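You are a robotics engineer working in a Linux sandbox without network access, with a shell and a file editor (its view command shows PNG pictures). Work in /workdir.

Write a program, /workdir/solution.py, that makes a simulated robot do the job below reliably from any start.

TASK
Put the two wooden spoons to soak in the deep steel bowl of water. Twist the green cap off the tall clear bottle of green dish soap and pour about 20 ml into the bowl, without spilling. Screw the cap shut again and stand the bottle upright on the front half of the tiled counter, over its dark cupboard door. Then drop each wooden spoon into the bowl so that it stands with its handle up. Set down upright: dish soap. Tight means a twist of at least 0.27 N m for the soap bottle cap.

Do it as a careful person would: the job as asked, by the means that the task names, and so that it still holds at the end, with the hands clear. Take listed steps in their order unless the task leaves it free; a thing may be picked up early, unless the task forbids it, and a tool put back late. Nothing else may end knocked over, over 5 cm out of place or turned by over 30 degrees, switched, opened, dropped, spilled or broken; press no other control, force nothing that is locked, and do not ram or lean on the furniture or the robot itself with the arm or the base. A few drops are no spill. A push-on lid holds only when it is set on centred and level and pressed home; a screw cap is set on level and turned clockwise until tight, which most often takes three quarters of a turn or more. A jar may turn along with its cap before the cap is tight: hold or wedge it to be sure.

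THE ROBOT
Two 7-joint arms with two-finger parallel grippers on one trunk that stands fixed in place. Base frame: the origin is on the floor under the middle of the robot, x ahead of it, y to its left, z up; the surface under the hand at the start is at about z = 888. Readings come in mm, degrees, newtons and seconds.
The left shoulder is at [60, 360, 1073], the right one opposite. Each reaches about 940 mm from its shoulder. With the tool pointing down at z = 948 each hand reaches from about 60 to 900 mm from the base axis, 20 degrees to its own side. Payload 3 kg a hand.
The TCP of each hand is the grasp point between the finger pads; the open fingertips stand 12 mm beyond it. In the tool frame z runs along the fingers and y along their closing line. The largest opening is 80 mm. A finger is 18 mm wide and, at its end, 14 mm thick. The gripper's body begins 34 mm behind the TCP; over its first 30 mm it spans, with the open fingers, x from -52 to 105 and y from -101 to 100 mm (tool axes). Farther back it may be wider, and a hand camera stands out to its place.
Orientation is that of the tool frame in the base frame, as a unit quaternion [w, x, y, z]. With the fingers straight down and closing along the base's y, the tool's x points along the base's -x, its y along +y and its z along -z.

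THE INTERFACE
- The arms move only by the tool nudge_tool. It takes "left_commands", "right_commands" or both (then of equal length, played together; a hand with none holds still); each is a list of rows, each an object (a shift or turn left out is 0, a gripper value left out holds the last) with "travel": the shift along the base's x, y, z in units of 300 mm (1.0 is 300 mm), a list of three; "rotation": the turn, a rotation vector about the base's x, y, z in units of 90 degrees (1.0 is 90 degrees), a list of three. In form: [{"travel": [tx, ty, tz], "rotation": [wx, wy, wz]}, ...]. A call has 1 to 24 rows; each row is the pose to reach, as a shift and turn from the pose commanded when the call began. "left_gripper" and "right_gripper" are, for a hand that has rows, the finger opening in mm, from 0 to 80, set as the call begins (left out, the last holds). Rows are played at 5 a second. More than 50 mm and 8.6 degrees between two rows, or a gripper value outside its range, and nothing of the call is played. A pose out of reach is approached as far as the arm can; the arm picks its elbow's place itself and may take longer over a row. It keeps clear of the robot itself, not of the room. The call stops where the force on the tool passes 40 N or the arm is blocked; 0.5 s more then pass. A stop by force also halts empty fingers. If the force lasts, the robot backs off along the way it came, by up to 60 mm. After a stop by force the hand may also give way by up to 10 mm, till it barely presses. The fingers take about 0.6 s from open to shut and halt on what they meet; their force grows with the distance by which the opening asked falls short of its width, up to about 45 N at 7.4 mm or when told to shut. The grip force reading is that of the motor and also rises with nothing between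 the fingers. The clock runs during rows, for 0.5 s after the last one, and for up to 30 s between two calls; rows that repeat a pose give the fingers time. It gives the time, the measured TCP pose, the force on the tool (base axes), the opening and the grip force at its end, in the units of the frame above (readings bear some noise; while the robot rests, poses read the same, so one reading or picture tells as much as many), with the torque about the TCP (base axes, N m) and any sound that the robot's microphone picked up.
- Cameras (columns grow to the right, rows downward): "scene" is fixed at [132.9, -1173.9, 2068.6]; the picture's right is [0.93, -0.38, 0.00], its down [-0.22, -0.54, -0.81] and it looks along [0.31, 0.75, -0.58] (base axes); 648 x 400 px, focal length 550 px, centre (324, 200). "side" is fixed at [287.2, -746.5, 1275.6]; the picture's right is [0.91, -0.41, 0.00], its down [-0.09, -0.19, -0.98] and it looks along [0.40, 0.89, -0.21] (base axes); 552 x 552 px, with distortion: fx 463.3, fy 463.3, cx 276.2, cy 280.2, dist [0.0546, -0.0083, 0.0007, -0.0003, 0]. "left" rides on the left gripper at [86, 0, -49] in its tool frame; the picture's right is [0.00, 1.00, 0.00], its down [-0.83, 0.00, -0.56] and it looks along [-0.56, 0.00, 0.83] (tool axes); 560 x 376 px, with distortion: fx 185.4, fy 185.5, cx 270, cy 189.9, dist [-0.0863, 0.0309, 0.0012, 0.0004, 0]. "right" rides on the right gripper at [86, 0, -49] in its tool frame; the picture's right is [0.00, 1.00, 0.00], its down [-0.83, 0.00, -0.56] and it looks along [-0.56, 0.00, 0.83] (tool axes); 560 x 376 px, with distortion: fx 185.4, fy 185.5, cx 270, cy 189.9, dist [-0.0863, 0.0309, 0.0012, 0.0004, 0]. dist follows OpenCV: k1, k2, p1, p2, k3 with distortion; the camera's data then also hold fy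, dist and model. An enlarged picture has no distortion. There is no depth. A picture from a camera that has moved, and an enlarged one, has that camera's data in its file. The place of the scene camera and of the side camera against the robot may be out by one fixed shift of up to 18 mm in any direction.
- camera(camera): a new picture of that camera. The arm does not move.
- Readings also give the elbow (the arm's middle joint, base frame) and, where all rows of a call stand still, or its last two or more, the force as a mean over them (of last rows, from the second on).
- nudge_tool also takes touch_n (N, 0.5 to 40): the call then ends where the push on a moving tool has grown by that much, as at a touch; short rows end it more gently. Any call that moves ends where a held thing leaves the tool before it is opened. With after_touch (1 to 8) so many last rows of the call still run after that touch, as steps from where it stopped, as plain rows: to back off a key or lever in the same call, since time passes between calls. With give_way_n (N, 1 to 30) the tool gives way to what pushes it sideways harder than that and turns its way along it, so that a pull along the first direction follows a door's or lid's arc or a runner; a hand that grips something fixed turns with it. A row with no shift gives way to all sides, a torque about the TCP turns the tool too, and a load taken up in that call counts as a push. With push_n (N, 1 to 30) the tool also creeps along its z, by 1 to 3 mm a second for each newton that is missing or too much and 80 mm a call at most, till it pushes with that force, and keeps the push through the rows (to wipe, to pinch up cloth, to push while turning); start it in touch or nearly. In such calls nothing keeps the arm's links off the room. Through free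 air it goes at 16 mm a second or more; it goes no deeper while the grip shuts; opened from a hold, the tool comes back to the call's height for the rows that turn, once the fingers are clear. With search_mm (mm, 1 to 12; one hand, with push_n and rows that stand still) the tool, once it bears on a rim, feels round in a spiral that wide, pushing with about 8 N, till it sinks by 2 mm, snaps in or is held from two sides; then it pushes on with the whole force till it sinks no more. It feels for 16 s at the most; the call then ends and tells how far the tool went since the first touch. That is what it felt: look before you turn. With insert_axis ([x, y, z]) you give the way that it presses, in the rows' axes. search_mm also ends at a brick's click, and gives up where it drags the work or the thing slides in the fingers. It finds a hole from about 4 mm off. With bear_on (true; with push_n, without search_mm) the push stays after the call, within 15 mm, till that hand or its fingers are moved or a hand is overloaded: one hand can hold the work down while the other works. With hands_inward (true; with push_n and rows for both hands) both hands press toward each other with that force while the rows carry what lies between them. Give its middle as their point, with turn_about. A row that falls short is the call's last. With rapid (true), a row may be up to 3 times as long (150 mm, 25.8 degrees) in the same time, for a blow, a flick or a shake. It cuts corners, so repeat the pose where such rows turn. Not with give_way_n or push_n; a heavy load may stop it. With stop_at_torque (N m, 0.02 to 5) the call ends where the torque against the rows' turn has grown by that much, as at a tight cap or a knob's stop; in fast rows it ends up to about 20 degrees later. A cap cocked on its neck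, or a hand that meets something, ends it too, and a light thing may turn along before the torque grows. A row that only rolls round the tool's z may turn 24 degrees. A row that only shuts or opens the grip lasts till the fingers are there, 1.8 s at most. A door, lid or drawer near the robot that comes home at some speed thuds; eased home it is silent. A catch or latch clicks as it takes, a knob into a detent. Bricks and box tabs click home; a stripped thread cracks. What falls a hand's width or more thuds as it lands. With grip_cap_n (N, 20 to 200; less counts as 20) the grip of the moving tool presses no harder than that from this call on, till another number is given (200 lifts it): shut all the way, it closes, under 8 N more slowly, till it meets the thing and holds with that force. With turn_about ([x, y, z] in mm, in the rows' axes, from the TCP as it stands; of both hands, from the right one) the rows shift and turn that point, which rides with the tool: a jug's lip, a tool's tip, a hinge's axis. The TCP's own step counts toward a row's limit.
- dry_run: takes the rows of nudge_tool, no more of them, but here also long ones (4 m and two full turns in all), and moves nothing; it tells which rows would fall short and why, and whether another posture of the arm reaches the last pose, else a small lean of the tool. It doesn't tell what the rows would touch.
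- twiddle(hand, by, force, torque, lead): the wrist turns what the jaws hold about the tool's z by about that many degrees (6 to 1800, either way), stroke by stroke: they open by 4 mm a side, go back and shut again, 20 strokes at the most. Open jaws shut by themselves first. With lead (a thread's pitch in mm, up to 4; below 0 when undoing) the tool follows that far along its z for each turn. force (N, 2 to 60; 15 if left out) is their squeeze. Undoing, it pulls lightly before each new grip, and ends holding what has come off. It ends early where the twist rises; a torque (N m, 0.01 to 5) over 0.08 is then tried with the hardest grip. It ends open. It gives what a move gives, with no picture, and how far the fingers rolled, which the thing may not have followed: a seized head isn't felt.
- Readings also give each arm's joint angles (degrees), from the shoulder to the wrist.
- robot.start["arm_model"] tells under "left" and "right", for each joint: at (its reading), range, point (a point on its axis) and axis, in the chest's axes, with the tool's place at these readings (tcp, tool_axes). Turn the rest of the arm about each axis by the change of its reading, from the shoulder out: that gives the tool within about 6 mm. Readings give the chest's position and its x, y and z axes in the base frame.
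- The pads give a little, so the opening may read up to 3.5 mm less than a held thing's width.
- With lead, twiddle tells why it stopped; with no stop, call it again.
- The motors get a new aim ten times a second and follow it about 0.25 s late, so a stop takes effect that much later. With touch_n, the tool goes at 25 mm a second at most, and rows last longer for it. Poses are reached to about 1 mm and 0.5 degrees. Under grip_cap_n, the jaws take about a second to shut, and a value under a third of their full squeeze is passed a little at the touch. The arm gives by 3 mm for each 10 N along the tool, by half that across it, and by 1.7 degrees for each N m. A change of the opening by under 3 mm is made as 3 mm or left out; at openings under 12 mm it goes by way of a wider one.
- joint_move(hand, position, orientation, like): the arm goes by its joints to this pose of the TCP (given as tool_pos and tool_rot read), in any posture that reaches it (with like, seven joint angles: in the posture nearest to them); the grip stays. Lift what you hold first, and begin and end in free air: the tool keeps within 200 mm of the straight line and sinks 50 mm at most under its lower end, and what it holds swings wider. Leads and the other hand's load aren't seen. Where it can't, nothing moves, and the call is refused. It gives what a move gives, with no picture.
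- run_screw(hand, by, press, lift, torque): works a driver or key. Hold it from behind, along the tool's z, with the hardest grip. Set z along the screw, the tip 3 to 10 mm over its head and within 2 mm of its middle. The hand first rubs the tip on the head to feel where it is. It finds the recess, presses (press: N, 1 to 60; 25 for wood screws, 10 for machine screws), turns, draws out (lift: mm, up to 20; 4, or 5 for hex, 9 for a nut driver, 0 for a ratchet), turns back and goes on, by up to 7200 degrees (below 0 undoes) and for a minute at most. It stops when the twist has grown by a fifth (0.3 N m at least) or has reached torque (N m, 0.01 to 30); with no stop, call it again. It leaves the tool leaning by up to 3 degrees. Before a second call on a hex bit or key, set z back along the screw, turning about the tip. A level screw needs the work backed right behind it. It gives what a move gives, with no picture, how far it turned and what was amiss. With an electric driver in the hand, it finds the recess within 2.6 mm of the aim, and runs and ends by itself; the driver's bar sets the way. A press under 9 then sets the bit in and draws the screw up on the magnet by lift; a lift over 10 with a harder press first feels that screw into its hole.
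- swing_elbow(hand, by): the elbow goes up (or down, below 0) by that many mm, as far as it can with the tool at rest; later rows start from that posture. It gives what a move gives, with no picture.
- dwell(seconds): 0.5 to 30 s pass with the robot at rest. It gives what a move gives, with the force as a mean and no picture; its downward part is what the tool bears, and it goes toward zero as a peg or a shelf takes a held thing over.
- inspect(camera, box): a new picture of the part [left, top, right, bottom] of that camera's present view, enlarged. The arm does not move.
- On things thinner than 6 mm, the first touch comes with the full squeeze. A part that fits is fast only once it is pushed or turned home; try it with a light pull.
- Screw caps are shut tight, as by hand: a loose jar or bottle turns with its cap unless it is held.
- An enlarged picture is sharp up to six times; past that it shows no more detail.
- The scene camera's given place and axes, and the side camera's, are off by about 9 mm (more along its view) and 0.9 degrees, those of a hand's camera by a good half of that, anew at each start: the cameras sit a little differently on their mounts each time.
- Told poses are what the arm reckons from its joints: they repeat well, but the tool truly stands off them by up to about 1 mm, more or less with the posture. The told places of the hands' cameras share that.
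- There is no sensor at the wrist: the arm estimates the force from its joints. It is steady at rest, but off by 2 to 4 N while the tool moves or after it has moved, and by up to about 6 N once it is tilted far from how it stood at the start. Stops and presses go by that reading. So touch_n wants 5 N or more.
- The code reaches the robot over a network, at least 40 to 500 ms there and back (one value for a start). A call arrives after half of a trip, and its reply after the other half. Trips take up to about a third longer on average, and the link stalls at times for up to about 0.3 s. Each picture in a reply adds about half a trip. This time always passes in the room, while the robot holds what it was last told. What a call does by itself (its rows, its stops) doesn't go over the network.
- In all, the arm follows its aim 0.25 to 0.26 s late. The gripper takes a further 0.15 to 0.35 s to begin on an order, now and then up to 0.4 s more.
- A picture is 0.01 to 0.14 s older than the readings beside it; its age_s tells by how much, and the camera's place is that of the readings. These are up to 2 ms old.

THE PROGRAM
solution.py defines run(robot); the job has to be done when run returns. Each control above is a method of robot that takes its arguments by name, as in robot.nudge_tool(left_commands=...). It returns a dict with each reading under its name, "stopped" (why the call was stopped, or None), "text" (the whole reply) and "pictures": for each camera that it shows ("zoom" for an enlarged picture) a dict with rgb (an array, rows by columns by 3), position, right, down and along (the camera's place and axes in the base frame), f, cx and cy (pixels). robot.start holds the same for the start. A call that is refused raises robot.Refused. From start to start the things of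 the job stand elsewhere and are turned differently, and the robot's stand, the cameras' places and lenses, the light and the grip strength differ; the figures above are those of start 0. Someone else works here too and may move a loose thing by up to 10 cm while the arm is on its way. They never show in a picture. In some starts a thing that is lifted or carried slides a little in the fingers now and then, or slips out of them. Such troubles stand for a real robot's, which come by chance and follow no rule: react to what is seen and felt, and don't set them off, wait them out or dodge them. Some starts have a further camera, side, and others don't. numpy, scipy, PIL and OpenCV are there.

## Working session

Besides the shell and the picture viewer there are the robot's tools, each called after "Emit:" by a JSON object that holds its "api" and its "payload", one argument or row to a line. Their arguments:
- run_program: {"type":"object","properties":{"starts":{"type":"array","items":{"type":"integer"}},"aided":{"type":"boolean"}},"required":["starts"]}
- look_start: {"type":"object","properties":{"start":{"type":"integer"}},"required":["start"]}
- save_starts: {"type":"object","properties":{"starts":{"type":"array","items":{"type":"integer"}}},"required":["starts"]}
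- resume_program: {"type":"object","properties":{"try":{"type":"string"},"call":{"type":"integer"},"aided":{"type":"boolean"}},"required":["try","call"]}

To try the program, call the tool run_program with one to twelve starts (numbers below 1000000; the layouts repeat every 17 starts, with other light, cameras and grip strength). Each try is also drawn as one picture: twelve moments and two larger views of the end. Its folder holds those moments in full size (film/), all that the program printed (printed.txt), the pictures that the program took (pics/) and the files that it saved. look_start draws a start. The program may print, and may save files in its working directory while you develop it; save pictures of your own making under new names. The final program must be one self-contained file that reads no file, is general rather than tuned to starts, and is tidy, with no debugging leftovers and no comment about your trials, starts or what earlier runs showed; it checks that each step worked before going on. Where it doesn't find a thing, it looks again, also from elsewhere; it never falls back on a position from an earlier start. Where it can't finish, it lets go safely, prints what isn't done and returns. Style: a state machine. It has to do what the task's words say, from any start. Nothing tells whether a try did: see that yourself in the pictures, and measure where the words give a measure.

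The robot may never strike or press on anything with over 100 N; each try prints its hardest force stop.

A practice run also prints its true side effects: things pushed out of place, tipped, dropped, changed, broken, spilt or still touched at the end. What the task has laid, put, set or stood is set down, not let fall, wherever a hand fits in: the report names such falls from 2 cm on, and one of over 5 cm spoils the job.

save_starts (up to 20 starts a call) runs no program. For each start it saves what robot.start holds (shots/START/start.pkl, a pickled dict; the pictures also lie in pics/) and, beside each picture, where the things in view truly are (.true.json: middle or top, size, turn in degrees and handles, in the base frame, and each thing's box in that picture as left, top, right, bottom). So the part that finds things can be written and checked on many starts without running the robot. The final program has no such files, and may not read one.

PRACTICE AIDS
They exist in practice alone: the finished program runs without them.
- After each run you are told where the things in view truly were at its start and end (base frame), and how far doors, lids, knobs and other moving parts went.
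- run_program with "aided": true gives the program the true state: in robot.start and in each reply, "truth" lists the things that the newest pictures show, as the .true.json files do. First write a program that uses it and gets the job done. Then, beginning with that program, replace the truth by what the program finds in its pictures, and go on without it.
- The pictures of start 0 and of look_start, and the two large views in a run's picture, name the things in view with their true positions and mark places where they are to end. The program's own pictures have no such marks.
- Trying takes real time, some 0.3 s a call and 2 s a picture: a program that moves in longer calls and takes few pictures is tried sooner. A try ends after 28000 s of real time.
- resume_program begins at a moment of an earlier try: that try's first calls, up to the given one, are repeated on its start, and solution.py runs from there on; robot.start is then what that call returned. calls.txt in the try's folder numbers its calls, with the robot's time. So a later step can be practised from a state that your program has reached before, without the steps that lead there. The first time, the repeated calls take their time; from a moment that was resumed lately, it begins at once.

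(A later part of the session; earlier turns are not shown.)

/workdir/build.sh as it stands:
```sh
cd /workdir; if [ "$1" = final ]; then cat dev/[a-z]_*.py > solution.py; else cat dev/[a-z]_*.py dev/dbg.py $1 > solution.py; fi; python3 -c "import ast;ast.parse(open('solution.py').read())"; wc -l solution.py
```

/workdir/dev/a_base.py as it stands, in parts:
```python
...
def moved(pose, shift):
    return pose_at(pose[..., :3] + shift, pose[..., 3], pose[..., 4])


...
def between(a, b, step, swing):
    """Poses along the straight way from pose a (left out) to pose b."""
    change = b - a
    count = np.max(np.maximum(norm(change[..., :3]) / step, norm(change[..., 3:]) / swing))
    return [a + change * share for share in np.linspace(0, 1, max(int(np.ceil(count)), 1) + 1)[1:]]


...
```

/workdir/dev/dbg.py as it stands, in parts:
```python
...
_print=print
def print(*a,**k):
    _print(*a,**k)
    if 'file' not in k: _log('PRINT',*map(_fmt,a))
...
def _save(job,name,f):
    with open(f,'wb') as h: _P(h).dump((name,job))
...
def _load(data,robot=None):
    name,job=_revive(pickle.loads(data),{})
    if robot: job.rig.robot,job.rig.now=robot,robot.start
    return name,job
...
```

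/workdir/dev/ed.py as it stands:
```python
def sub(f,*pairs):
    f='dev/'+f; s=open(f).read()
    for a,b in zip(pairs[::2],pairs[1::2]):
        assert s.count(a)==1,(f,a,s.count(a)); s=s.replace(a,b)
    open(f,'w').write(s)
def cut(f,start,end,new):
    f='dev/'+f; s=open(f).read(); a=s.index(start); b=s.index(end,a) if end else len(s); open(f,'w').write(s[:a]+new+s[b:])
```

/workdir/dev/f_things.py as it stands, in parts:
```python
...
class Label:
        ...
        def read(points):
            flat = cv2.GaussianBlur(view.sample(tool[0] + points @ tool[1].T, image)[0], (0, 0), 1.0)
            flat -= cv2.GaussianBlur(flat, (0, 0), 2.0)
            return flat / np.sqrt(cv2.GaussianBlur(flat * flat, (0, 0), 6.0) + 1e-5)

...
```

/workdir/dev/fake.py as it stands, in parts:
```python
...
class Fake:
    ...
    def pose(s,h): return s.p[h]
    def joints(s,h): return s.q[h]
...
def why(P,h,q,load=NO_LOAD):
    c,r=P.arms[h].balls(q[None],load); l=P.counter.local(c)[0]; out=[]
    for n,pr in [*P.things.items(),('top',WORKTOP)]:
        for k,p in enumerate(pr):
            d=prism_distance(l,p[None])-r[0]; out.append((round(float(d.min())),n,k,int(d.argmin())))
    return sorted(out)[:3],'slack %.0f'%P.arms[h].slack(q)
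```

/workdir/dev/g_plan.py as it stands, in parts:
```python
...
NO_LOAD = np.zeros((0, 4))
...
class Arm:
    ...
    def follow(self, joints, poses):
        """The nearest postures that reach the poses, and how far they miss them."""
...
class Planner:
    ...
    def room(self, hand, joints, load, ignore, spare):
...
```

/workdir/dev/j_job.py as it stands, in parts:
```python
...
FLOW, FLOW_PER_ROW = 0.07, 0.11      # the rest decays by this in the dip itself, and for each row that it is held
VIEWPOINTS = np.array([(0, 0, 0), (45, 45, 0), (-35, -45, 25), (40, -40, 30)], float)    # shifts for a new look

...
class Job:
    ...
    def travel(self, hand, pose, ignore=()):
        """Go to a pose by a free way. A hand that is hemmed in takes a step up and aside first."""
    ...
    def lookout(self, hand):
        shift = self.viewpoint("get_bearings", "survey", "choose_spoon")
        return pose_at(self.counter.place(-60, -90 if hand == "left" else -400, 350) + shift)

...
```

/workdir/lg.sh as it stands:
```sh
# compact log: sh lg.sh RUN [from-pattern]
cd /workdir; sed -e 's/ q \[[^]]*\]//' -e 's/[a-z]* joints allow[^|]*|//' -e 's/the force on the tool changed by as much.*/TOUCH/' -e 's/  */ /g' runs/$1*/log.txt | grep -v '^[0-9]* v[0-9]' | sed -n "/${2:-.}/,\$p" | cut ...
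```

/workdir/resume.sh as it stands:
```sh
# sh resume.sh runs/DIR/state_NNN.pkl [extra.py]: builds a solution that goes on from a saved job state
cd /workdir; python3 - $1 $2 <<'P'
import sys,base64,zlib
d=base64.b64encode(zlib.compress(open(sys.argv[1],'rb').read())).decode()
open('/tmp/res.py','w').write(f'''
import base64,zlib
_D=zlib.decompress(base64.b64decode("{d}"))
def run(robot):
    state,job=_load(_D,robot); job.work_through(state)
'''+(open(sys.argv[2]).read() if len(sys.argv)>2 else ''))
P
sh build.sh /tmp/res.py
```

```bash
cd /workdir && cat > /tmp/a.py <<'E'
exec(open('dev/fake.py').read())
name,j=_load(open('runs/030_start11/state_186.pkl','rb').read())
P=j.planner; h='left'; q=j.rig.joints(h); p=j.rig.pose(h); A=P.arms[h]
T=j.lookout(h); T[3]+=360; print(T,j.troubles['survey'])
a=moved(p,np.array([-70,70,70])); b=a.copy(); b[2]=1240
qq=q[None]
for u,v in ((p,a),(a,b),(b,T)):
    for x in between(u,v,35,12):
        qq,m=A.follow(qq,x[None]); print(x,qq[0],m,why(P,h,qq[0]),P.room(h,qq,NO_LOAD,(),()))
E
python3 /tmp/a.py
```

```text
[ 714.3   71.3 1268.   360.     0. ] 7
[620.  -21.7 953.  269.9 -45. ] [ 53.3  55.  -17.2  55.8 -19.5 100.6 -49.1] [0.2] ([(60, 'top', 0, 18), (70, 'basin', 0, 16), (87, 'bowl', 0, 16)], 'slack 26') [86.6]
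[602.5  -4.2 970.5 269.9 -45. ] [ 55.1  46.8 -17.6  67.7 -20.7  97.2 -47.8] [0.] ([(78, 'top', 0, 18), (93, 'basin', 0, 16), (117, 'bowl', 0, 16)], 'slack 38') [116.6]
[585.   13.3 988.  269.9 -45. ] [ 56.5  40.  -18.   76.7 -21.9  95.2 -46.8] [0.] ([(95, 'top', 0, 18), (116, 'basin', 0, 16), (147, 'bowl', 0, 16)], 'slack 47') [146.7]
[ 567.5   30.8 1005.5  269.9  -45. ] [ 57.7  33.8 -18.5  84.2 -23.1  94.  -45.9] [0.] ([(113, 'top', 0, 19), (140, 'basin', 0, 16), (177, 'bowl', 0, 16)], 'slack 54') [176.9]
[ 567.5   30.8 1039.   269.9  -45. ] [ 58.   32.2 -18.8  81.9 -23.6  97.5 -47.6] [0.] ([(146, 'top', 0, 19), (170, 'basin', 0, 16), (189, 'bottle', 0, 20)], 'slack 52') [188.7]
[ 567.5   30.8 1072.5  269.9  -45. ] [ 58.2  31.1 -19.1  78.9 -24.2 101.1 -49.4] [0.] ([(180, 'top', 0, 19), (196, 'bottle', 0, 20), (201, 'basin', 0, 16)], 'slack 49') [196.2]
[ 567.5   30.8 1106.   269.9  -45. ] [ 58.4  30.4 -19.5  75.3 -24.7 105.  -51.4] [0.] ([(207, 'bottle', 1, 20), (208, 'bottle', 0, 20), (213, 'top', 0, 19)], 'slack 45') [206.8]
[ 567.5   30.8 1139.5  269.9  -45. ] [ 58.4  30.4 -19.8  70.8 -25.3 109.  -53.8] [0.] ([(214, 'bottle', 1, 20), (222, 'bottle', 0, 19), (235, 'standing spoons', 11, 16)], 'slack 41') [212.5]
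[ 567.5   30.8 1173.   269.9  -45. ] [ 58.3  31.1 -20.3  65.2 -25.9 113.2 -56.5] [0.] ([(226, 'bottle', 1, 20), (231, 'bottle', 0, 19), (256, 'standing spoons', 11, 16)], 'slack 35') [202.6]
[ 567.5   30.8 1206.5  269.9  -45. ] [ 57.9  32.8 -20.8  57.9 -26.6 118.  -59.7] [0.] ([(240, 'bottle', 1, 19), (244, 'bottle', 0, 19), (279, 'standing spoons', 11, 16)], 'slack 28') [195.1]
[ 567.5   30.8 1240.   269.9  -45. ] [ 56.9  36.3 -21.5  47.7 -27.3 123.7 -64.1] [0.] ([(248, 'bottle', 1, 19), (260, 'bottle', 0, 19), (304, 'standing spoons', 11, 16)], 'slack 18') [189.7]
[ 583.8   35.3 1243.1  279.9  -40. ] [ 53.3  40.8 -25.5  39.1 -17.  128.1 -58.6] [15.1] ([(229, 'bottle', 1, 19), (242, 'bottle', 0, 19), (298, 'standing spoons', 11, 16)], 'slack 9') [218.9]
[ 600.1   39.8 1246.2  289.9  -35. ] [ 39.3  62.9 -27.7  -5.   -3.9 147.2 -54.8] [54.3] ([(203, 'bottle', 1, 16), (218, 'bottle', 0, 19), (280, 'top', 0, 5)], 'slack -35') [203.4]
[ 616.4   44.3 1249.3  299.9  -30. ] [ 61.2  22.  -35.1  76.8  -4.1 110.9 -42.1] [120.2] ([(145, 'bottle', 1, 16), (159, 'bottle', 0, 16), (280, 'top', 0, 19)], 'slack 47') [144.9]
[ 632.7   48.8 1252.4  309.9  -25. ] [ 34.4  51.9 -36.1  11.   19.9 140.4 -29.9] [60.4] ([(153, 'bottle', 1, 16), (191, 'bottle', 0, 19), (264, 'furniture', 2, 16)], 'slack -19') [153.]
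[ 649.1   53.3 1255.6  320.   -20. ] [ 56.7  33.5 -48.8  57.7  15.4 117.9 -29.7] [85.7] ([(122, 'bottle', 1, 16), (161, 'bottle', 0, 16), (252, 'furniture', 2, 16)], 'slack 28') [121.9]
[ 665.4   57.8 1258.7  330.   -15. ] [ 43.7  48.6 -49.1  31.6  32.5 127.1 -18.9] [82.] ([(133, 'bottle', 1, 16), (163, 'bottle', 0, 16), (256, 'furniture', 7, 16)], 'slack 2') [133.3]
[ 681.7   62.3 1261.8  340.   -10. ] [ 61.1  32.6 -57.4  64.9  24.  108.5 -14. ] [98.7] ([(100, 'bottle', 1, 16), (146, 'bottle', 0, 16), (227, 'furniture', 2, 17)], 'slack 35') [100.2]
[ 698.    66.8 1264.9  350.    -5. ] [ 37.3  45.8 -49.4  27.3  38.  118.7   5.6] [37.5] ([(144, 'bottle', 1, 16), (191, 'bottle', 0, 19), (217, 'furniture', 2, 17)], 'slack -3') [144.4]
[ 714.3   71.3 1268.   360.     0. ] [ 32.4  49.4 -43.5  18.4  36.4 113.7  19. ] [23.] ([(154, 'bottle', 1, 16), (202, 'bottle', 0, 19), (228, 'furniture', 2, 17)], 'slack -12') [153.5]
```

```bash
cd /workdir && cat > /tmp/e.py <<'E'
exec(open('dev/ed.py').read())
sub('j_job.py','(0, 0, 0), (45, 45, 0), (-35, -45, 25), (40, -40, 30)','(0, 0, 0), (0, 55, -15), (-35, -45, 25), (-55, 25, 0)')
E
python3 /tmp/e.py; cat > /tmp/a.py <<'E'
exec(open('dev/fake.py').read())
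name,j=_load(open('runs/030_start11/state_186.pkl','rb').read())
j.rig.reach=lambda h,*p,**k: _print(np.array(p))
for t in range(4):
    j.troubles['survey']=t
    try: j.travel('left',j.lookout('left'))
    except Trouble as e: _print(e)
name,j=_load(open('runs/030_start11/state_186.pkl','rb').read()); j.troubles['survey']=0; j.given_up=False; _save(j,'survey','/tmp/state.pkl')
E
python3 /tmp/a.py; sh resume.sh /tmp/state.pkl; tail -3 runs/030_start11/calls.txt | cut -c1-150
```

```text
[[ 637.5  -39.2  935.5  269.9  -45. ]
 [ 637.5  -39.2  935.5  269.9  -45. ]
 [ 524.3  111.3 1238.   360.     0. ]
 [ 674.3  111.3 1238.   360.     0. ]]
[[ 637.5  -39.2  935.5  269.9  -45. ]
 [ 637.5  -39.2  935.5  269.9  -45. ]
 [ 674.3  166.3 1223.   360.     0. ]
 [ 674.3  166.3 1223.   360.     0. ]]
[[ 637.5  -39.2  935.5  269.9  -45. ]
 [ 637.5  -39.2  935.5  269.9  -45. ]
 [ 489.3   66.3 1263.   360.     0. ]
 [ 639.3   66.3 1263.   360.     0. ]]
[[ 637.5  -39.2  935.5  269.9  -45. ]
 [ 637.5  -39.2  935.5  269.9  -45. ]
 [ 619.3  136.3 1238.   360.     0. ]
 [ 619.3  136.3 1238.   360.     0. ]]
1785 solution.py
184 329.8 s nudge_tool
185 331.3 s nudge_tool
186 332.8 s nudge_tool
```

Emit:
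{"api": "resume_program", "payload": {
  "try": "030_start11",
  "call": 186,
  "aided": true
}}

```text
start 11: the program ran to its end; ended at 404 s after 35 calls; force stops 0; side effects: none; picture: runs/031_start11/film.png
truly, at the start (base frame, mm): dish soap bottle middle [735.0, 234.0, 1019.0], turned 57.0 degrees; mixer bowl middle [838.0, -187.0, 835.0], turned -90.0 degrees; tiled counter top [730.0, 200.0, 888.0], turned -90.0 degrees; wooden spoon middle [599.0, -60.0, 896.0], turned 97.0 degrees; wooden spoon middle [908.0, 73.0, 896.0], turned 179.0 degrees; soap bottle cap middle [735.0, 234.0, 1148.0], turned 57.0 degrees; microwave timer dial middle [770.0, 657.0, 1397.0], turned to 0.0 degrees (shut 0.0, open 300.0); bottle cap middle [925.0, 318.0, 1118.0], turned -90.0 degrees; microwave power dial middle [770.0, 657.0, 1494.0], turned to 180.0 degrees (shut 0.0, open 180.0)
truly, at the end (base frame, mm): dish soap bottle middle [683.0, 292.0, 1019.0], turned 80.0 degrees; mixer bowl middle [846.0, -188.0, 835.0], turned -88.0 degrees; tiled counter top [730.0, 200.0, 888.0], turned -90.0 degrees; wooden spoon middle [855.0, -115.0, 890.0], turned -89.0 degrees; wooden spoon middle [896.0, -145.0, 886.0], turned -146.0 degrees; soap bottle cap middle [683.0, 292.0, 1148.0], turned 129.0 degrees
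truly, parts that move: microwave timer dial turns from 0 (shut) to 300 (open) degrees: 0 at the start, 0 to 0 on the way, 0 at the end; microwave power dial turns from 0 (shut) to 180 (open) degrees: 180 at the start, 180 to 180 on the way, 180 at the end; hand sink cold tap turns from 0 (shut) to 90 (open) degrees: 0 at the start, 0 to 0 on the way, 0 at the end; hand sink hot tap turns from 0 (shut) to 90 (open) degrees: 0 at the start, 0 to 0 on the way, 0 at the end; hand soap pump slides from 0 (shut) to 13 (open) mm: -0 at the start, -0 to -0 on the way, -0 at the end
Done, with 28 ml of soap.
```

```bash
cd /workdir && sh build.sh && df -h /workdir | tail -1 && du -sh runs
```

```text
1780 solution.py
/dev/vda        252G  4.3G   77G   6% /
2.7G	runs
```

Emit:
{"api": "run_program", "payload": {
  "starts": [1020,1021,1022,1023,1024,1025,1026,1027,1028,1029,1030,1031],
  "aided": true
}}

```text
start 1020: the program ran to its end; ended at 427 s after 201 calls; force stops 0; side effects: none; picture: runs/032_start1020/film.png
truly, at the start (base frame, mm): dish soap bottle middle [631.0, 208.0, 1019.0], turned 1.0 degrees; mixer bowl middle [738.0, -187.0, 835.0], turned -90.0 degrees; tiled counter top [630.0, 200.0, 888.0], turned -90.0 degrees; wooden spoon middle [514.0, 32.0, 896.0], turned -91.0 degrees; wooden spoon middle [867.0, 113.0, 896.0], turned -3.0 degrees; soap bottle cap middle [631.0, 208.0, 1148.0], turned 1.0 degrees; microwave timer dial middle [670.0, 657.0, 1397.0], turned to 0.0 degrees (shut 0.0, open 300.0); bottle cap middle [818.0, 318.0, 1118.0], turned -90.0 degrees; microwave power dial middle [670.0, 657.0, 1494.0], turned to 180.0 degrees (shut 0.0, open 180.0)
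truly, at the end (base frame, mm): dish soap bottle middle [660.0, 252.0, 1019.0], turned 86.0 degrees; mixer bowl middle [735.0, -188.0, 835.0], turned -88.0 degrees; tiled counter top [630.0, 200.0, 888.0], turned -90.0 degrees; wooden spoon middle [762.0, -127.0, 889.0], turned -124.0 degrees; wooden spoon middle [700.0, -123.0, 891.0], turned -66.0 degrees; soap bottle cap middle [660.0, 252.0, 1148.0], turned 125.0 degrees; microwave timer dial middle [670.0, 657.0, 1397.0], turned to 0.0 degrees (shut 0.0, open 300.0)
truly, parts that move: microwave timer dial turns from 0 (shut) to 300 (open) degrees: 0 at the start, 0 to 0 on the way, 0 at the end; microwave power dial turns from 0 (shut) to 180 (open) degrees: 180 at the start, 180 to 180 on the way, 180 at the end; hand sink cold tap turns from 0 (shut) to 90 (open) degrees: 0 at the start, 0 to 0 on the way, 0 at the end; hand sink hot tap turns from 0 (shut) to 90 (open) degrees: 0 at the start, 0 to 0 on the way, 0 at the end; hand soap pump slides from 0 (shut) to 13 (open) mm: -0 at the start, -0 to -0 on the way, -0 at the end
Done, with 18 ml of soap.

start 1021: the program ran to its end; ended at 426 s after 191 calls; force stops 0; side effects: none; picture: runs/032_start1021/film.png
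truly, at the start (base frame, mm): dish soap bottle middle [571.0, 267.0, 1019.0], turned 27.0 degrees; mixer bowl middle [738.0, -138.0, 835.0], turned -90.0 degrees; tiled counter top [630.0, 250.0, 888.0], turned -90.0 degrees; wooden spoon middle [544.0, -145.0, 896.0], turned 74.0 degrees; wooden spoon middle [789.0, 136.0, 896.0], turned -171.0 degrees; soap bottle cap middle [571.0, 267.0, 1148.0], turned 27.0 degrees; microwave timer dial middle [671.0, 706.0, 1397.0], turned to 0.0 degrees (shut 0.0, open 300.0); microwave power dial middle [671.0, 706.0, 1494.0], turned to 180.0 degrees (shut 0.0, open 180.0)
truly, at the end (base frame, mm): dish soap bottle middle [626.0, 340.0, 1019.0], turned 82.0 degrees; mixer bowl middle [735.0, -138.0, 835.0], turned -88.0 degrees; tiled counter top [630.0, 250.0, 888.0], turned -90.0 degrees; wooden spoon middle [754.0, -72.0, 889.0], turned -117.0 degrees; wooden spoon middle [697.0, -76.0, 890.0], turned -59.0 degrees; soap bottle cap middle [626.0, 340.0, 1148.0], turned 132.0 degrees
truly, parts that move: microwave timer dial turns from 0 (shut) to 300 (open) degrees: 0 at the start, 0 to 0 on the way, 0 at the end; microwave power dial turns from 0 (shut) to 180 (open) degrees: 180 at the start, 180 to 180 on the way, 180 at the end; hand sink cold tap turns from 0 (shut) to 90 (open) degrees: 0 at the start, 0 to 0 on the way, 0 at the end; hand sink hot tap turns from 0 (shut) to 90 (open) degrees: 0 at the start, 0 to 0 on the way, 0 at the end; hand soap pump slides from 0 (shut) to 13 (open) mm: -0 at the start, -0 to -0 on the way, -0 at the end
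Done, with 18 ml of soap.

start 1022: the program ran to its end; ended at 403 s after 205 calls; force stops 0; side effects: none; picture: runs/032_start1022/film.png
truly, at the start (base frame, mm): dish soap bottle middle [662.0, 156.0, 1019.0], turned -174.0 degrees; mixer bowl middle [788.0, -238.0, 835.0], turned -90.0 degrees; tiled counter top [680.0, 150.0, 888.0], turned -90.0 degrees; wooden spoon middle [564.0, -214.0, 896.0], turned -90.0 degrees; wooden spoon middle [907.0, 56.0, 896.0], turned 175.0 degrees; soap bottle cap middle [662.0, 156.0, 1148.0], turned -174.0 degrees; microwave timer dial middle [721.0, 606.0, 1397.0], turned to 0.0 degrees (shut 0.0, open 300.0); bottle cap middle [867.0, 268.0, 1118.0], turned -90.0 degrees; microwave power dial middle [721.0, 606.0, 1494.0], turned to 180.0 degrees (shut 0.0, open 180.0)
truly, at the end (base frame, mm): dish soap bottle middle [671.0, 244.0, 1019.0], turned 88.0 degrees; mixer bowl middle [785.0, -238.0, 835.0], turned -88.0 degrees; tiled counter top [680.0, 150.0, 888.0], turned -90.0 degrees; wooden spoon middle [800.0, -170.0, 889.0], turned -111.0 degrees; wooden spoon middle [821.0, -188.0, 893.0], turned -136.0 degrees; soap bottle cap middle [671.0, 244.0, 1148.0], turned 127.0 degrees
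truly, parts that move: microwave timer dial turns from 0 (shut) to 300 (open) degrees: 0 at the start, 0 to 0 on the way, 0 at the end; microwave power dial turns from 0 (shut) to 180 (open) degrees: 180 at the start, 180 to 180 on the way, 180 at the end; hand sink cold tap turns from 0 (shut) to 90 (open) degrees: 0 at the start, 0 to 0 on the way, 0 at the end; hand sink hot tap turns from 0 (shut) to 90 (open) degrees: 0 at the start, 0 to 0 on the way, 0 at the end; hand soap pump slides from 0 (shut) to 13 (open) mm: -0 at the start, -0 to -0 on the way, -0 at the end
shift spoon: the spoon is no longer where it lay
Done, with 20 ml of soap.

start 1023: the program ran to its end; ended at 459 s after 191 calls; force stops 0; side effects: none; picture: runs/032_start1023/film.png
truly, at the start (base frame, mm): dish soap bottle middle [681.0, 251.0, 1019.0], turned 175.0 degrees; mixer bowl middle [788.0, -137.0, 835.0], turned -90.0 degrees; tiled counter top [680.0, 250.0, 888.0], turned -90.0 degrees; wooden spoon middle [596.0, -235.0, 896.0], turned 103.0 degrees; wooden spoon middle [826.0, 122.0, 896.0], turned 1.0 degrees; soap bottle cap middle [681.0, 251.0, 1148.0], turned 175.0 degrees
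truly, at the end (base frame, mm): dish soap bottle middle [656.0, 318.0, 1019.0], turned 81.0 degrees; mixer bowl middle [786.0, -138.0, 835.0], turned -88.0 degrees; tiled counter top [680.0, 250.0, 888.0], turned -90.0 degrees; wooden spoon middle [816.0, -78.0, 889.0], turned -125.0 degrees; wooden spoon middle [827.0, -94.0, 894.0], turned -139.0 degrees; soap bottle cap middle [656.0, 318.0, 1148.0], turned 130.0 degrees
truly, parts that move: hand sink cold tap turns from 0 (shut) to 90 (open) degrees: 0 at the start, 0 to 0 on the way, 0 at the end; hand sink hot tap turns from 0 (shut) to 90 (open) degrees: 0 at the start, 0 to 0 on the way, 0 at the end; hand soap pump slides from 0 (shut) to 13 (open) mm: -0 at the start, -0 to -0 on the way, -0 at the end; microwave timer dial turns from 0 (shut) to 300 (open) degrees: 0 at the start, 0 to 0 on the way, 0 at the end
Done, with 18 ml of soap.

start 1024: the program ran to its end; ended at 97 s after 81 calls; force stops 0; side effects: none; picture: runs/032_start1024/film.png
truly, at the start (base frame, mm): dish soap bottle middle [746.0, 265.0, 1019.0], turned -15.0 degrees; mixer bowl middle [838.0, -137.0, 835.0], turned -90.0 degrees; tiled counter top [730.0, 250.0, 888.0], turned -90.0 degrees; wooden spoon middle [667.0, 11.0, 896.0], turned -87.0 degrees; wooden spoon middle [919.0, 122.0, 896.0], turned -5.0 degrees; soap bottle cap middle [746.0, 265.0, 1148.0], turned -15.0 degrees
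truly, at the end (base frame, mm): dish soap bottle middle [746.0, 265.0, 1019.0], turned -15.0 degrees; mixer bowl middle [838.0, -137.0, 835.0], turned -90.0 degrees; tiled counter top [730.0, 250.0, 888.0], turned -90.0 degrees; wooden spoon middle [667.0, 11.0, 896.0], turned -87.0 degrees; wooden spoon middle [919.0, 122.0, 896.0], turned -5.0 degrees
truly, parts that move: hand sink cold tap turns from 0 (shut) to 90 (open) degrees: 0 at the start, 0 to 0 on the way, 0 at the end; hand sink hot tap turns from 0 (shut) to 90 (open) degrees: 0 at the start, 0 to 0 on the way, 0 at the end
place bottle: no free way for the left hand
place bottle: no free way for the left hand
place bottle: no free way for the left hand
place bottle: no free way for the left hand
place bottle: no free way for the left hand
place bottle: no free way for the left hand
place bottle: no free way for the left hand
Not done: pouring 20 ml of soap; standing both spoons in the bowl

start 1025: the program ran to its end; ended at 476 s after 261 calls; force stops 0; side effects: none; picture: runs/032_start1025/film.png
truly, at the start (base frame, mm): dish soap bottle middle [690.0, 204.0, 1019.0], turned 145.0 degrees; mixer bowl middle [788.0, -187.0, 835.0], turned -90.0 degrees; tiled counter top [680.0, 200.0, 888.0], turned -90.0 degrees; wooden spoon middle [601.0, -61.0, 896.0], turned 70.0 degrees; wooden spoon middle [911.0, 64.0, 896.0], turned -12.0 degrees; soap bottle cap middle [690.0, 204.0, 1148.0], turned 145.0 degrees
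truly, at the end (base frame, mm): dish soap bottle middle [651.0, 252.0, 1019.0], turned 70.0 degrees; mixer bowl middle [796.0, -188.0, 835.0], turned -89.0 degrees; tiled counter top [680.0, 200.0, 888.0], turned -90.0 degrees; wooden spoon middle [842.0, -136.0, 882.0], turned -147.0 degrees; wooden spoon middle [911.0, 64.0, 896.0], turned -12.0 degrees; soap bottle cap middle [651.0, 252.0, 1148.0], turned 110.0 degrees
truly, parts that move: hand sink cold tap turns from 0 (shut) to 90 (open) degrees: 0 at the start, 0 to 0 on the way, 0 at the end; hand sink hot tap turns from 0 (shut) to 90 (open) degrees: 0 at the start, 0 to 0 on the way, 0 at the end; hand soap pump slides from 0 (shut) to 13 (open) mm: -0 at the start, -0 to -0 on the way, -0 at the end; microwave timer dial turns from 0 (shut) to 300 (open) degrees: 0 at the start, 0 to 0 on the way, 0 at the end
soak spoon: the spoon is no longer where it lay
soak spoon: the spoon is no longer where it lay
soak spoon: the spoon is no longer where it lay
choose spoon: no free way for the right hand
choose spoon: no free way for the right hand
choose spoon: no free way for the right hand
choose spoon: no free way for the right hand
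choose spoon: no free way for the right hand
choose spoon: no free way for the right hand
choose spoon: no free way for the right hand
park hands: no free way for the right hand
Not done: standing both spoons in the bowl

start 1026: the program ran to its end; ended at 465 s after 243 calls; force stops 0; side effects: none; picture: runs/032_start1026/film.png
truly, at the start (base frame, mm): dish soap bottle middle [430.0, 162.0, 1019.0], turned 61.0 degrees; mixer bowl middle [538.0, -238.0, 835.0], turned -90.0 degrees; tiled counter top [430.0, 150.0, 888.0], turned -90.0 degrees; wooden spoon middle [365.0, -206.0, 896.0], turned -79.0 degrees; wooden spoon middle [783.0, -45.0, 896.0], turned -77.0 degrees; soap bottle cap middle [430.0, 162.0, 1148.0], turned 61.0 degrees; bottle cap middle [652.0, 268.0, 1118.0], turned -90.0 degrees; hand soap pump middle [804.0, 223.0, 1157.0], slid to -0.0 (shut 0.0, open 13.0); almond milk bottle middle [652.0, 268.0, 1000.0], turned -90.0 degrees; hand sink cold tap middle [679.0, -264.0, 947.0], turned to 0.0 degrees (shut 0.0, open 90.0); hand sink hot tap middle [679.0, -160.0, 947.0], turned to 0.0 degrees (shut 0.0, open 90.0); microwave timer dial middle [471.0, 606.0, 1397.0], turned to 0.0 degrees (shut 0.0, open 300.0)
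truly, at the end (base frame, mm): dish soap bottle middle [503.0, 223.0, 1019.0], turned 78.0 degrees; mixer bowl middle [535.0, -238.0, 835.0], turned -87.0 degrees; tiled counter top [430.0, 150.0, 888.0], turned -90.0 degrees; wooden spoon middle [550.0, -171.0, 889.0], turned -112.0 degrees; wooden spoon middle [572.0, -194.0, 893.0], turned -143.0 degrees; microwave timer dial middle [471.0, 606.0, 1397.0], turned to 0.0 degrees (shut 0.0, open 300.0); soap bottle cap middle [503.0, 223.0, 1148.0], turned 117.0 degrees; microwave power dial middle [471.0, 606.0, 1494.0], turned to 180.0 degrees (shut 0.0, open 180.0); bottle cap middle [652.0, 268.0, 1118.0], turned -90.0 degrees
truly, parts that move: hand soap pump slides from 0 (shut) to 13 (open) mm: -0 at the start, -0 to -0 on the way, -0 at the end; hand sink cold tap turns from 0 (shut) to 90 (open) degrees: 0 at the start, 0 to 0 on the way, 0 at the end; hand sink hot tap turns from 0 (shut) to 90 (open) degrees: 0 at the start, 0 to 0 on the way, 0 at the end; microwave timer dial turns from 0 (shut) to 300 (open) degrees: 0 at the start, 0 to 0 on the way, 0 at the end; microwave power dial turns from 0 (shut) to 180 (open) degrees: 180 at the start, 180 to 180 on the way, 180 at the end
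nudge spoon: the spoon is no longer where it lay
soak spoon: the spoon is no longer where it lay
Done, with 19 ml of soap.

start 1027: the program ran to its end; ended at 402 s after 191 calls; force stops 0; side effects: none; picture: runs/032_start1027/film.png
truly, at the start (base frame, mm): dish soap bottle middle [642.0, 167.0, 1019.0], turned 137.0 degrees; mixer bowl middle [738.0, -237.0, 835.0], turned -90.0 degrees; tiled counter top [630.0, 150.0, 888.0], turned -90.0 degrees; wooden spoon middle [533.0, -175.0, 896.0], turned 70.0 degrees; wooden spoon middle [823.0, 0.0, 896.0], turned 178.0 degrees; soap bottle cap middle [642.0, 167.0, 1148.0], turned 137.0 degrees; bottle cap middle [821.0, 268.0, 1118.0], turned -90.0 degrees; microwave timer dial middle [670.0, 607.0, 1397.0], turned to 0.0 degrees (shut 0.0, open 300.0); microwave power dial middle [670.0, 607.0, 1494.0], turned to 180.0 degrees (shut 0.0, open 180.0)
truly, at the end (base frame, mm): dish soap bottle middle [664.0, 203.0, 1019.0], turned 79.0 degrees; mixer bowl middle [735.0, -238.0, 835.0], turned -87.0 degrees; tiled counter top [630.0, 150.0, 888.0], turned -90.0 degrees; wooden spoon middle [761.0, -177.0, 889.0], turned -120.0 degrees; wooden spoon middle [698.0, -178.0, 890.0], turned -61.0 degrees; microwave timer dial middle [670.0, 607.0, 1397.0], turned to 0.0 degrees (shut 0.0, open 300.0); soap bottle cap middle [664.0, 203.0, 1148.0], turned 118.0 degrees; microwave power dial middle [670.0, 607.0, 1494.0], turned to 180.0 degrees (shut 0.0, open 180.0)
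truly, parts that move: microwave timer dial turns from 0 (shut) to 300 (open) degrees: 0 at the start, 0 to 0 on the way, 0 at the end; microwave power dial turns from 0 (shut) to 180 (open) degrees: 180 at the start, 180 to 180 on the way, 180 at the end; hand sink cold tap turns from 0 (shut) to 90 (open) degrees: 0 at the start, 0 to 0 on the way, 0 at the end; hand sink hot tap turns from 0 (shut) to 90 (open) degrees: 0 at the start, 0 to 0 on the way, 0 at the end; hand soap pump slides from 0 (shut) to 13 (open) mm: -0 at the start, -0 to -0 on the way, -0 at the end
Done, with 18 ml of soap.

start 1028: the program ran to its end; ended at 519 s after 246 calls; force stops 0; side effects: none; picture: runs/032_start1028/film.png
truly, at the start (base frame, mm): dish soap bottle middle [644.0, 173.0, 1019.0], turned 130.0 degrees; mixer bowl middle [788.0, -237.0, 835.0], turned -90.0 degrees; tiled counter top [680.0, 150.0, 888.0], turned -90.0 degrees; wooden spoon middle [556.0, -164.0, 896.0], turned 91.0 degrees; wooden spoon middle [815.0, 63.0, 896.0], turned -114.0 degrees; soap bottle cap middle [644.0, 173.0, 1148.0], turned 131.0 degrees
truly, at the end (base frame, mm): dish soap bottle middle [664.0, 237.0, 1019.0], turned 89.0 degrees; mixer bowl middle [785.0, -238.0, 835.0], turned -88.0 degrees; tiled counter top [680.0, 150.0, 888.0], turned -90.0 degrees; wooden spoon middle [812.0, -177.0, 889.0], turned -123.0 degrees; wooden spoon middle [774.0, -168.0, 892.0], turned -85.0 degrees; soap bottle cap middle [664.0, 237.0, 1148.0], turned 123.0 degrees
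truly, parts that move: hand sink cold tap turns from 0 (shut) to 90 (open) degrees: 0 at the start, 0 to 0 on the way, 0 at the end; hand sink hot tap turns from 0 (shut) to 90 (open) degrees: 0 at the start, 0 to 0 on the way, 0 at the end; hand soap pump slides from 0 (shut) to 13 (open) mm: -0 at the start, -0 to -0 on the way, -0 at the end; microwave timer dial turns from 0 (shut) to 300 (open) degrees: 0 at the start, 0 to 0 on the way, 0 at the end
Done, with 18 ml of soap.

start 1029: the program ran to its end; ended at 451 s after 226 calls; force stops 0; side effects: none; picture: runs/032_start1029/film.png
truly, at the start (base frame, mm): dish soap bottle middle [634.0, 206.0, 1019.0], turned -97.0 degrees; mixer bowl middle [788.0, -188.0, 835.0], turned -90.0 degrees; tiled counter top [680.0, 200.0, 888.0], turned -90.0 degrees; wooden spoon middle [548.0, -85.0, 896.0], turned -89.0 degrees; wooden spoon middle [924.0, 62.0, 896.0], turned -177.0 degrees; soap bottle cap middle [634.0, 206.0, 1148.0], turned -97.0 degrees
truly, at the end (base frame, mm): dish soap bottle middle [675.0, 293.0, 1019.0], turned 89.0 degrees; mixer bowl middle [785.0, -188.0, 835.0], turned -87.0 degrees; tiled counter top [680.0, 200.0, 888.0], turned -90.0 degrees; wooden spoon middle [821.0, -133.0, 889.0], turned -133.0 degrees; wooden spoon middle [774.0, -117.0, 894.0], turned -93.0 degrees; soap bottle cap middle [675.0, 293.0, 1148.0], turned 126.0 degrees
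truly, parts that move: hand sink cold tap turns from 0 (shut) to 90 (open) degrees: 0 at the start, 0 to 0 on the way, 0 at the end; hand sink hot tap turns from 0 (shut) to 90 (open) degrees: 0 at the start, 0 to 0 on the way, 0 at the end; hand soap pump slides from 0 (shut) to 13 (open) mm: -0 at the start, -0 to -0 on the way, -0 at the end
soak spoon: the spoon is no longer where it lay
Done, with 18 ml of soap.

start 1030: the program ran to its end; ended at 538 s after 234 calls; force stops 0; side effects: none; picture: runs/032_start1030/film.png
truly, at the start (base frame, mm): dish soap bottle middle [652.0, 267.0, 1019.0], turned 147.0 degrees; mixer bowl middle [738.0, -138.0, 835.0], turned -90.0 degrees; tiled counter top [630.0, 250.0, 888.0], turned -90.0 degrees; wooden spoon middle [539.0, 33.0, 896.0], turned 71.0 degrees; wooden spoon middle [822.0, 131.0, 896.0], turned -176.0 degrees; soap bottle cap middle [652.0, 267.0, 1148.0], turned 147.0 degrees
truly, at the end (base frame, mm): dish soap bottle middle [638.0, 324.0, 1019.0], turned 93.0 degrees; mixer bowl middle [735.0, -138.0, 835.0], turned -87.0 degrees; tiled counter top [630.0, 250.0, 888.0], turned -90.0 degrees; wooden spoon middle [763.0, -78.0, 889.0], turned -126.0 degrees; wooden spoon middle [724.0, -69.0, 892.0], turned -84.0 degrees; soap bottle cap middle [638.0, 324.0, 1148.0], turned 134.0 degrees
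truly, parts that move: hand sink cold tap turns from 0 (shut) to 90 (open) degrees: 0 at the start, 0 to 0 on the way, 0 at the end; hand sink hot tap turns from 0 (shut) to 90 (open) degrees: 0 at the start, 0 to 0 on the way, 0 at the end; hand soap pump slides from 0 (shut) to 13 (open) mm: -0 at the start, -0 to -0 on the way, -0 at the end; microwave timer dial turns from 0 (shut) to 300 (open) degrees: 0 at the start, 0 to 0 on the way, 0 at the end
soak spoon: the right hand did not arrive (stopped in row 7 (right hand): the held thing left the tool; the commanded pose is now the measured one)
soak spoon: the right hand did not arrive (stopped in row 5 (right hand): the held thing left the tool; the commanded pose is now the measured one)
Done, with 20 ml of soap.

start 1031: the program ran to its end; ended at 139 s after 102 calls; force stops 0; side effects: none; picture: runs/032_start1031/film.png
truly, at the start (base frame, mm): dish soap bottle middle [735.0, 234.0, 1019.0], turned 57.0 degrees; mixer bowl middle [838.0, -188.0, 835.0], turned -90.0 degrees; tiled counter top [730.0, 200.0, 888.0], turned -90.0 degrees; wooden spoon middle [599.0, -60.0, 896.0], turned 97.0 degrees; wooden spoon middle [908.0, 73.0, 896.0], turned 179.0 degrees; soap bottle cap middle [735.0, 234.0, 1148.0], turned 57.0 degrees
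truly, at the end (base frame, mm): dish soap bottle middle [735.0, 234.0, 1019.0], turned 57.0 degrees; mixer bowl middle [838.0, -188.0, 835.0], turned -90.0 degrees; tiled counter top [730.0, 200.0, 888.0], turned -90.0 degrees; wooden spoon middle [599.0, -60.0, 896.0], turned 97.0 degrees; wooden spoon middle [908.0, 73.0, 896.0], turned 179.0 degrees
truly, parts that move: hand sink cold tap turns from 0 (shut) to 90 (open) degrees: 0 at the start, 0 to 0 on the way, 0 at the end; hand sink hot tap turns from 0 (shut) to 90 (open) degrees: 0 at the start, 0 to 0 on the way, 0 at the end; hand soap pump slides from 0 (shut) to 13 (open) mm: -0 at the start, -0 to -0 on the way, -0 at the end
place bottle: the cap is not to be seen
place bottle: the cap is not to be seen
place bottle: the cap is not to be seen
place bottle: the cap is not to be seen
place bottle: the cap is not to be seen
place bottle: the cap is not to be seen
place bottle: the cap is not to be seen
Not done: pouring 20 ml of soap; standing both spoons in the bowl
```

```bash
cd /workdir; sh lg.sh 032_start1024 . 200 | head -32; echo; sh lg.sh 032_start1031 . 200 | head -48
```

```text
 truth ('bottle', ([746, 265, 1019], -15, 0)) ('r bowl', ([838, -137, 835], -90, 8)) ('spoon', ([667, 11, 896], -87, 0)) ('spoon', ([919, 122, 896], -5, 0)) ('le cap', ([746, 265, 1148], -15, 0))
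 find_counter (Counter[736.9 252.9 888. ] -0.9, 0.83) 0.8s
2 t3 nudge r [ 670.6 -146.2 1238. 0. -0.1] F [1.1 0.9 0. ] w 80.1 
3 t6 nudge r {'right_gripper': 0.0} [ 670.7 -146.3 1237.8 0. -0.1] F [ 1.1 0.6 -0.1] w 0.0 
4 t7 dwell r {'seconds': 0.5} [ 670.7 -146.3 1237.8 0. -0.1] F [ 1.3 0.7 -0.2] w 0.0 
6 t9 nudge r {'right_gripper': 80.0} [ 670.7 -146.3 1237.8 0. -0.1] F [ 1.2 0.6 -0.2] w 79.8 
7 t10 dwell r {'seconds': 0.5} [ 670.7 -146.3 1237.8 0. -0.1] F [ 1. 0.6 -0.1] w 79.8 
 find_mount ([ 1.6 -0.2 2.4], 0.85) 0.8s
9 t14 nudge l [ 675.4 163.6 1238.1 0. 0.1] F [-0.9 -0.1 -0.1] w 80.1 
10 t16 nudge l {'left_gripper': 0.0} [ 675.4 163.6 1237.7 0. 0.1] F [-0.4 -0.1 -0.8] w 0.0 
11 t18 dwell r {'seconds': 0.5} [ 670.7 -146.3 1237.8 0. -0.1] F [-0.3 0.8 0. ] w 79.8 
13 t20 nudge l {'left_gripper': 80.0} [ 675.4 163.6 1237.7 0. 0.1] F [-0.5 0. -0.7] w 80.1 
14 t21 dwell r {'seconds': 0.5} [ 670.7 -146.3 1237.8 0. -0.1] F [-0.2 0.9 0.1] w 79.8 
 find_mount ([-3.3 -0.6 11. ], 0.67) 0.7s
 find_counter (Counter[726.5 253. 888. ] 0.4, 0.88) 0.7s
===== survey 16
17 t25 nudge l [ 667.3 162.6 1238.5 0. 0.1] F [-1.9 -0.2 -1. ] w 80.1 
18 t26 nudge r [ 669.7 -147.6 1237.9 0. -0.1] F [ 0.8 0.7 -0.4] w 79.8 
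 find_foot [762.5 265. 888. ] 0.1s
 find_bowl (Bowl[ 832.8 -128.2 911.1][ 8.1 -1.3], 0.77) 0.4s
 find_standing () 0.6s
 find_spoons (Spoon[919.4 121.5 894. ] az -5 p -0 m 0.84, Spoon[667.3 12.5 894. ] az -87 p -0 m 0.79) 2.6s
 plan_work ([656.2 302.6 888. ], 70) 2.0s
===== place_bottle 25
PRINT place bottle: no free way for the left hand
===== free_hands 25
===== survey 25
26 t35 nudge r [ 669.1 -147.5 1238.4 0. 0.5] F [ 2.2 0.6 -0.3] w 79.8 
27 t36 nudge l [ 667.3 162.7 1238.4 0. 0.1] F [-1.8 1. -1.4] w 80.1 
 find_foot [762.5 265. 888. ] 0.2s
 find_bowl (Bowl[ 833.2 -128. 910.4][ 7.9 -1.4], 0.77) 1.1s
 find_standing () 1.0s

 truth ('bottle', ([735, 234, 1019], 57, 0)) ('r bowl', ([838, -188, 835], -90, 8)) ('spoon', ([599, -60, 896], 97, 0)) ('spoon', ([908, 73, 896], 179, 0)) ('le cap', ([735, 234, 1148], 57, 0))
 find_counter (Counter[734.4 193.9 888. ] 0.1, 0.90) 1.2s
2 t4 nudge r [ 674.8 -206. 1237.9 0. 0. ] F [-0.3 -0.9 -1.8] w 80.0 
3 t7 nudge r {'right_gripper': 0.0} [ 674.7 -205.9 1237.9 0. 0. ] F [-0.3 -0.9 -1.9] w 0.0 
4 t8 dwell r {'seconds': 0.5} [ 674.7 -205.9 1237.9 0. 0. ] F [-0.3 -0.9 -1.9] w 0.0 
6 t10 nudge r {'right_gripper': 80.0} [ 674.7 -205.9 1237.9 0. 0. ] F [-0.3 -0.9 -1.9] w 80.0 
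7 t11 dwell r {'seconds': 0.5} [ 674.7 -205.9 1237.9 0. 0. ] F [-0.3 -0.9 -1.8] w 80.0 
 find_mount ([-3. 0.2 3.3], 0.85) 0.8s
9 t16 nudge l [ 674.2 103.9 1238. 0. 0. ] F [ 0.1 -0.5 0.4] w 80.0 
10 t18 nudge l {'left_gripper': 0.0} [ 674.3 103.7 1237.6 0. 0. ] F [ 0. -0.2 0.5] w 0.0 
11 t19 dwell r {'seconds': 0.5} [ 674.9 -206. 1238.1 0. 0. ] F [-0.9 -0.7 -1.6] w 80.0 
13 t21 nudge l {'left_gripper': 80.0} [ 674.3 103.7 1237.7 0. 0. ] F [ 0.1 -0.2 0.4] w 80.0 
14 t22 dwell r {'seconds': 0.5} [ 674.9 -206. 1238.1 0. 0. ] F [-0.9 -0.7 -1.5] w 80.0 
 find_mount ([ 16.3 1.5 -16.8], 0.60) 1.3s
 find_counter (Counter[729.5 196.3 888. ] 0.2, 0.87) 0.7s
===== survey 16
17 t26 nudge l [ 670.2 106.9 1238.4 0. 0. ] F [ 0.6 -0.8 0.3] w 80.0 
18 t28 nudge r [ 671.1 -204.1 1237.8 0. 0. ] F [ 0.6 -1.1 -0.3] w 80.0 
 find_foot [717.5 224.3 888. ] 0.1s
 find_bowl (Bowl[ 834.5 -182.7 912.3][ 7.4 -1.5], 0.81) 0.4s
 find_standing () 0.7s
 find_spoons (Spoon[901.5 71.8 894. ] az 179 p -0 m 0.78, Spoon[601.1 -69.9 894. ] az 97 p -0 m 0.46) 1.7s
 plan_work ([679.2 286.1 888. ], 80) 1.7s
===== place_bottle 25
26 t37 nudge l [ 717.1 223.7 1225.3 -44.9 0. ] F [-0.6 -2. -0.6] w 80.0 
 truth ('bottle', ([1078, 278, 1008], 170, 0))
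 find_cap ([727.5 245.5 888. ], 0.35) 0.0s
 find_cap ([727. 245.5 888. ], 0.21) 0.5s
PRINT place bottle: the cap is not to be seen
===== free_hands 28
===== survey 28
29 t41 nudge l [ 670.1 106. 1237.8 -0. -0.1] F [ 0.4 -2.4 0.5] w 80.0 
30 t43 nudge r [ 670.9 -204.2 1237.9 0. 0. ] F [-0.9 -0.8 -0.5] w 80.0 
 find_foot [717.5 224.3 888. ] 0.1s
 find_bowl (Bowl[ 834.7 -182.5 911.9][ 7.1 -1.5], 0.81) 0.4s
 find_standing () 0.6s
 find_spoons (Spoon[901.4 71.9 894. ] az 179 p -0 m 0.77, Spoon[601. -70. 894.] az 97 p -0 m 0.45) 2.1s
 plan_work ([679.2 286.1 888. ], 80) 1.6s
===== place_bottle 37
38 t53 nudge l [ 717.2 224.2 1224.4 -44.8 0.1] F [-0.8 0.2 0.3] w 80.0 
 truth ('bottle', ([1078, 278, 1008], 170, 0))
 find_cap ([727.8 245.5 888. ], 0.35) 0.0s
 find_cap ([727. 245.5 888. ], 0.21) 0.9s
PRINT place bottle: the cap is not to be seen
===== free_hands 40
===== survey 40
41 t57 nudge l [ 669.9 106.2 1238.7 -0.1 -0.1] F [ 0.2 -2.8 0.3] w 80.0 
42 t58 nudge r [ 670.9 -203.9 1238. 0. 0. ] F [ 0.8 -0.7 -0.1] w 80.0 
```

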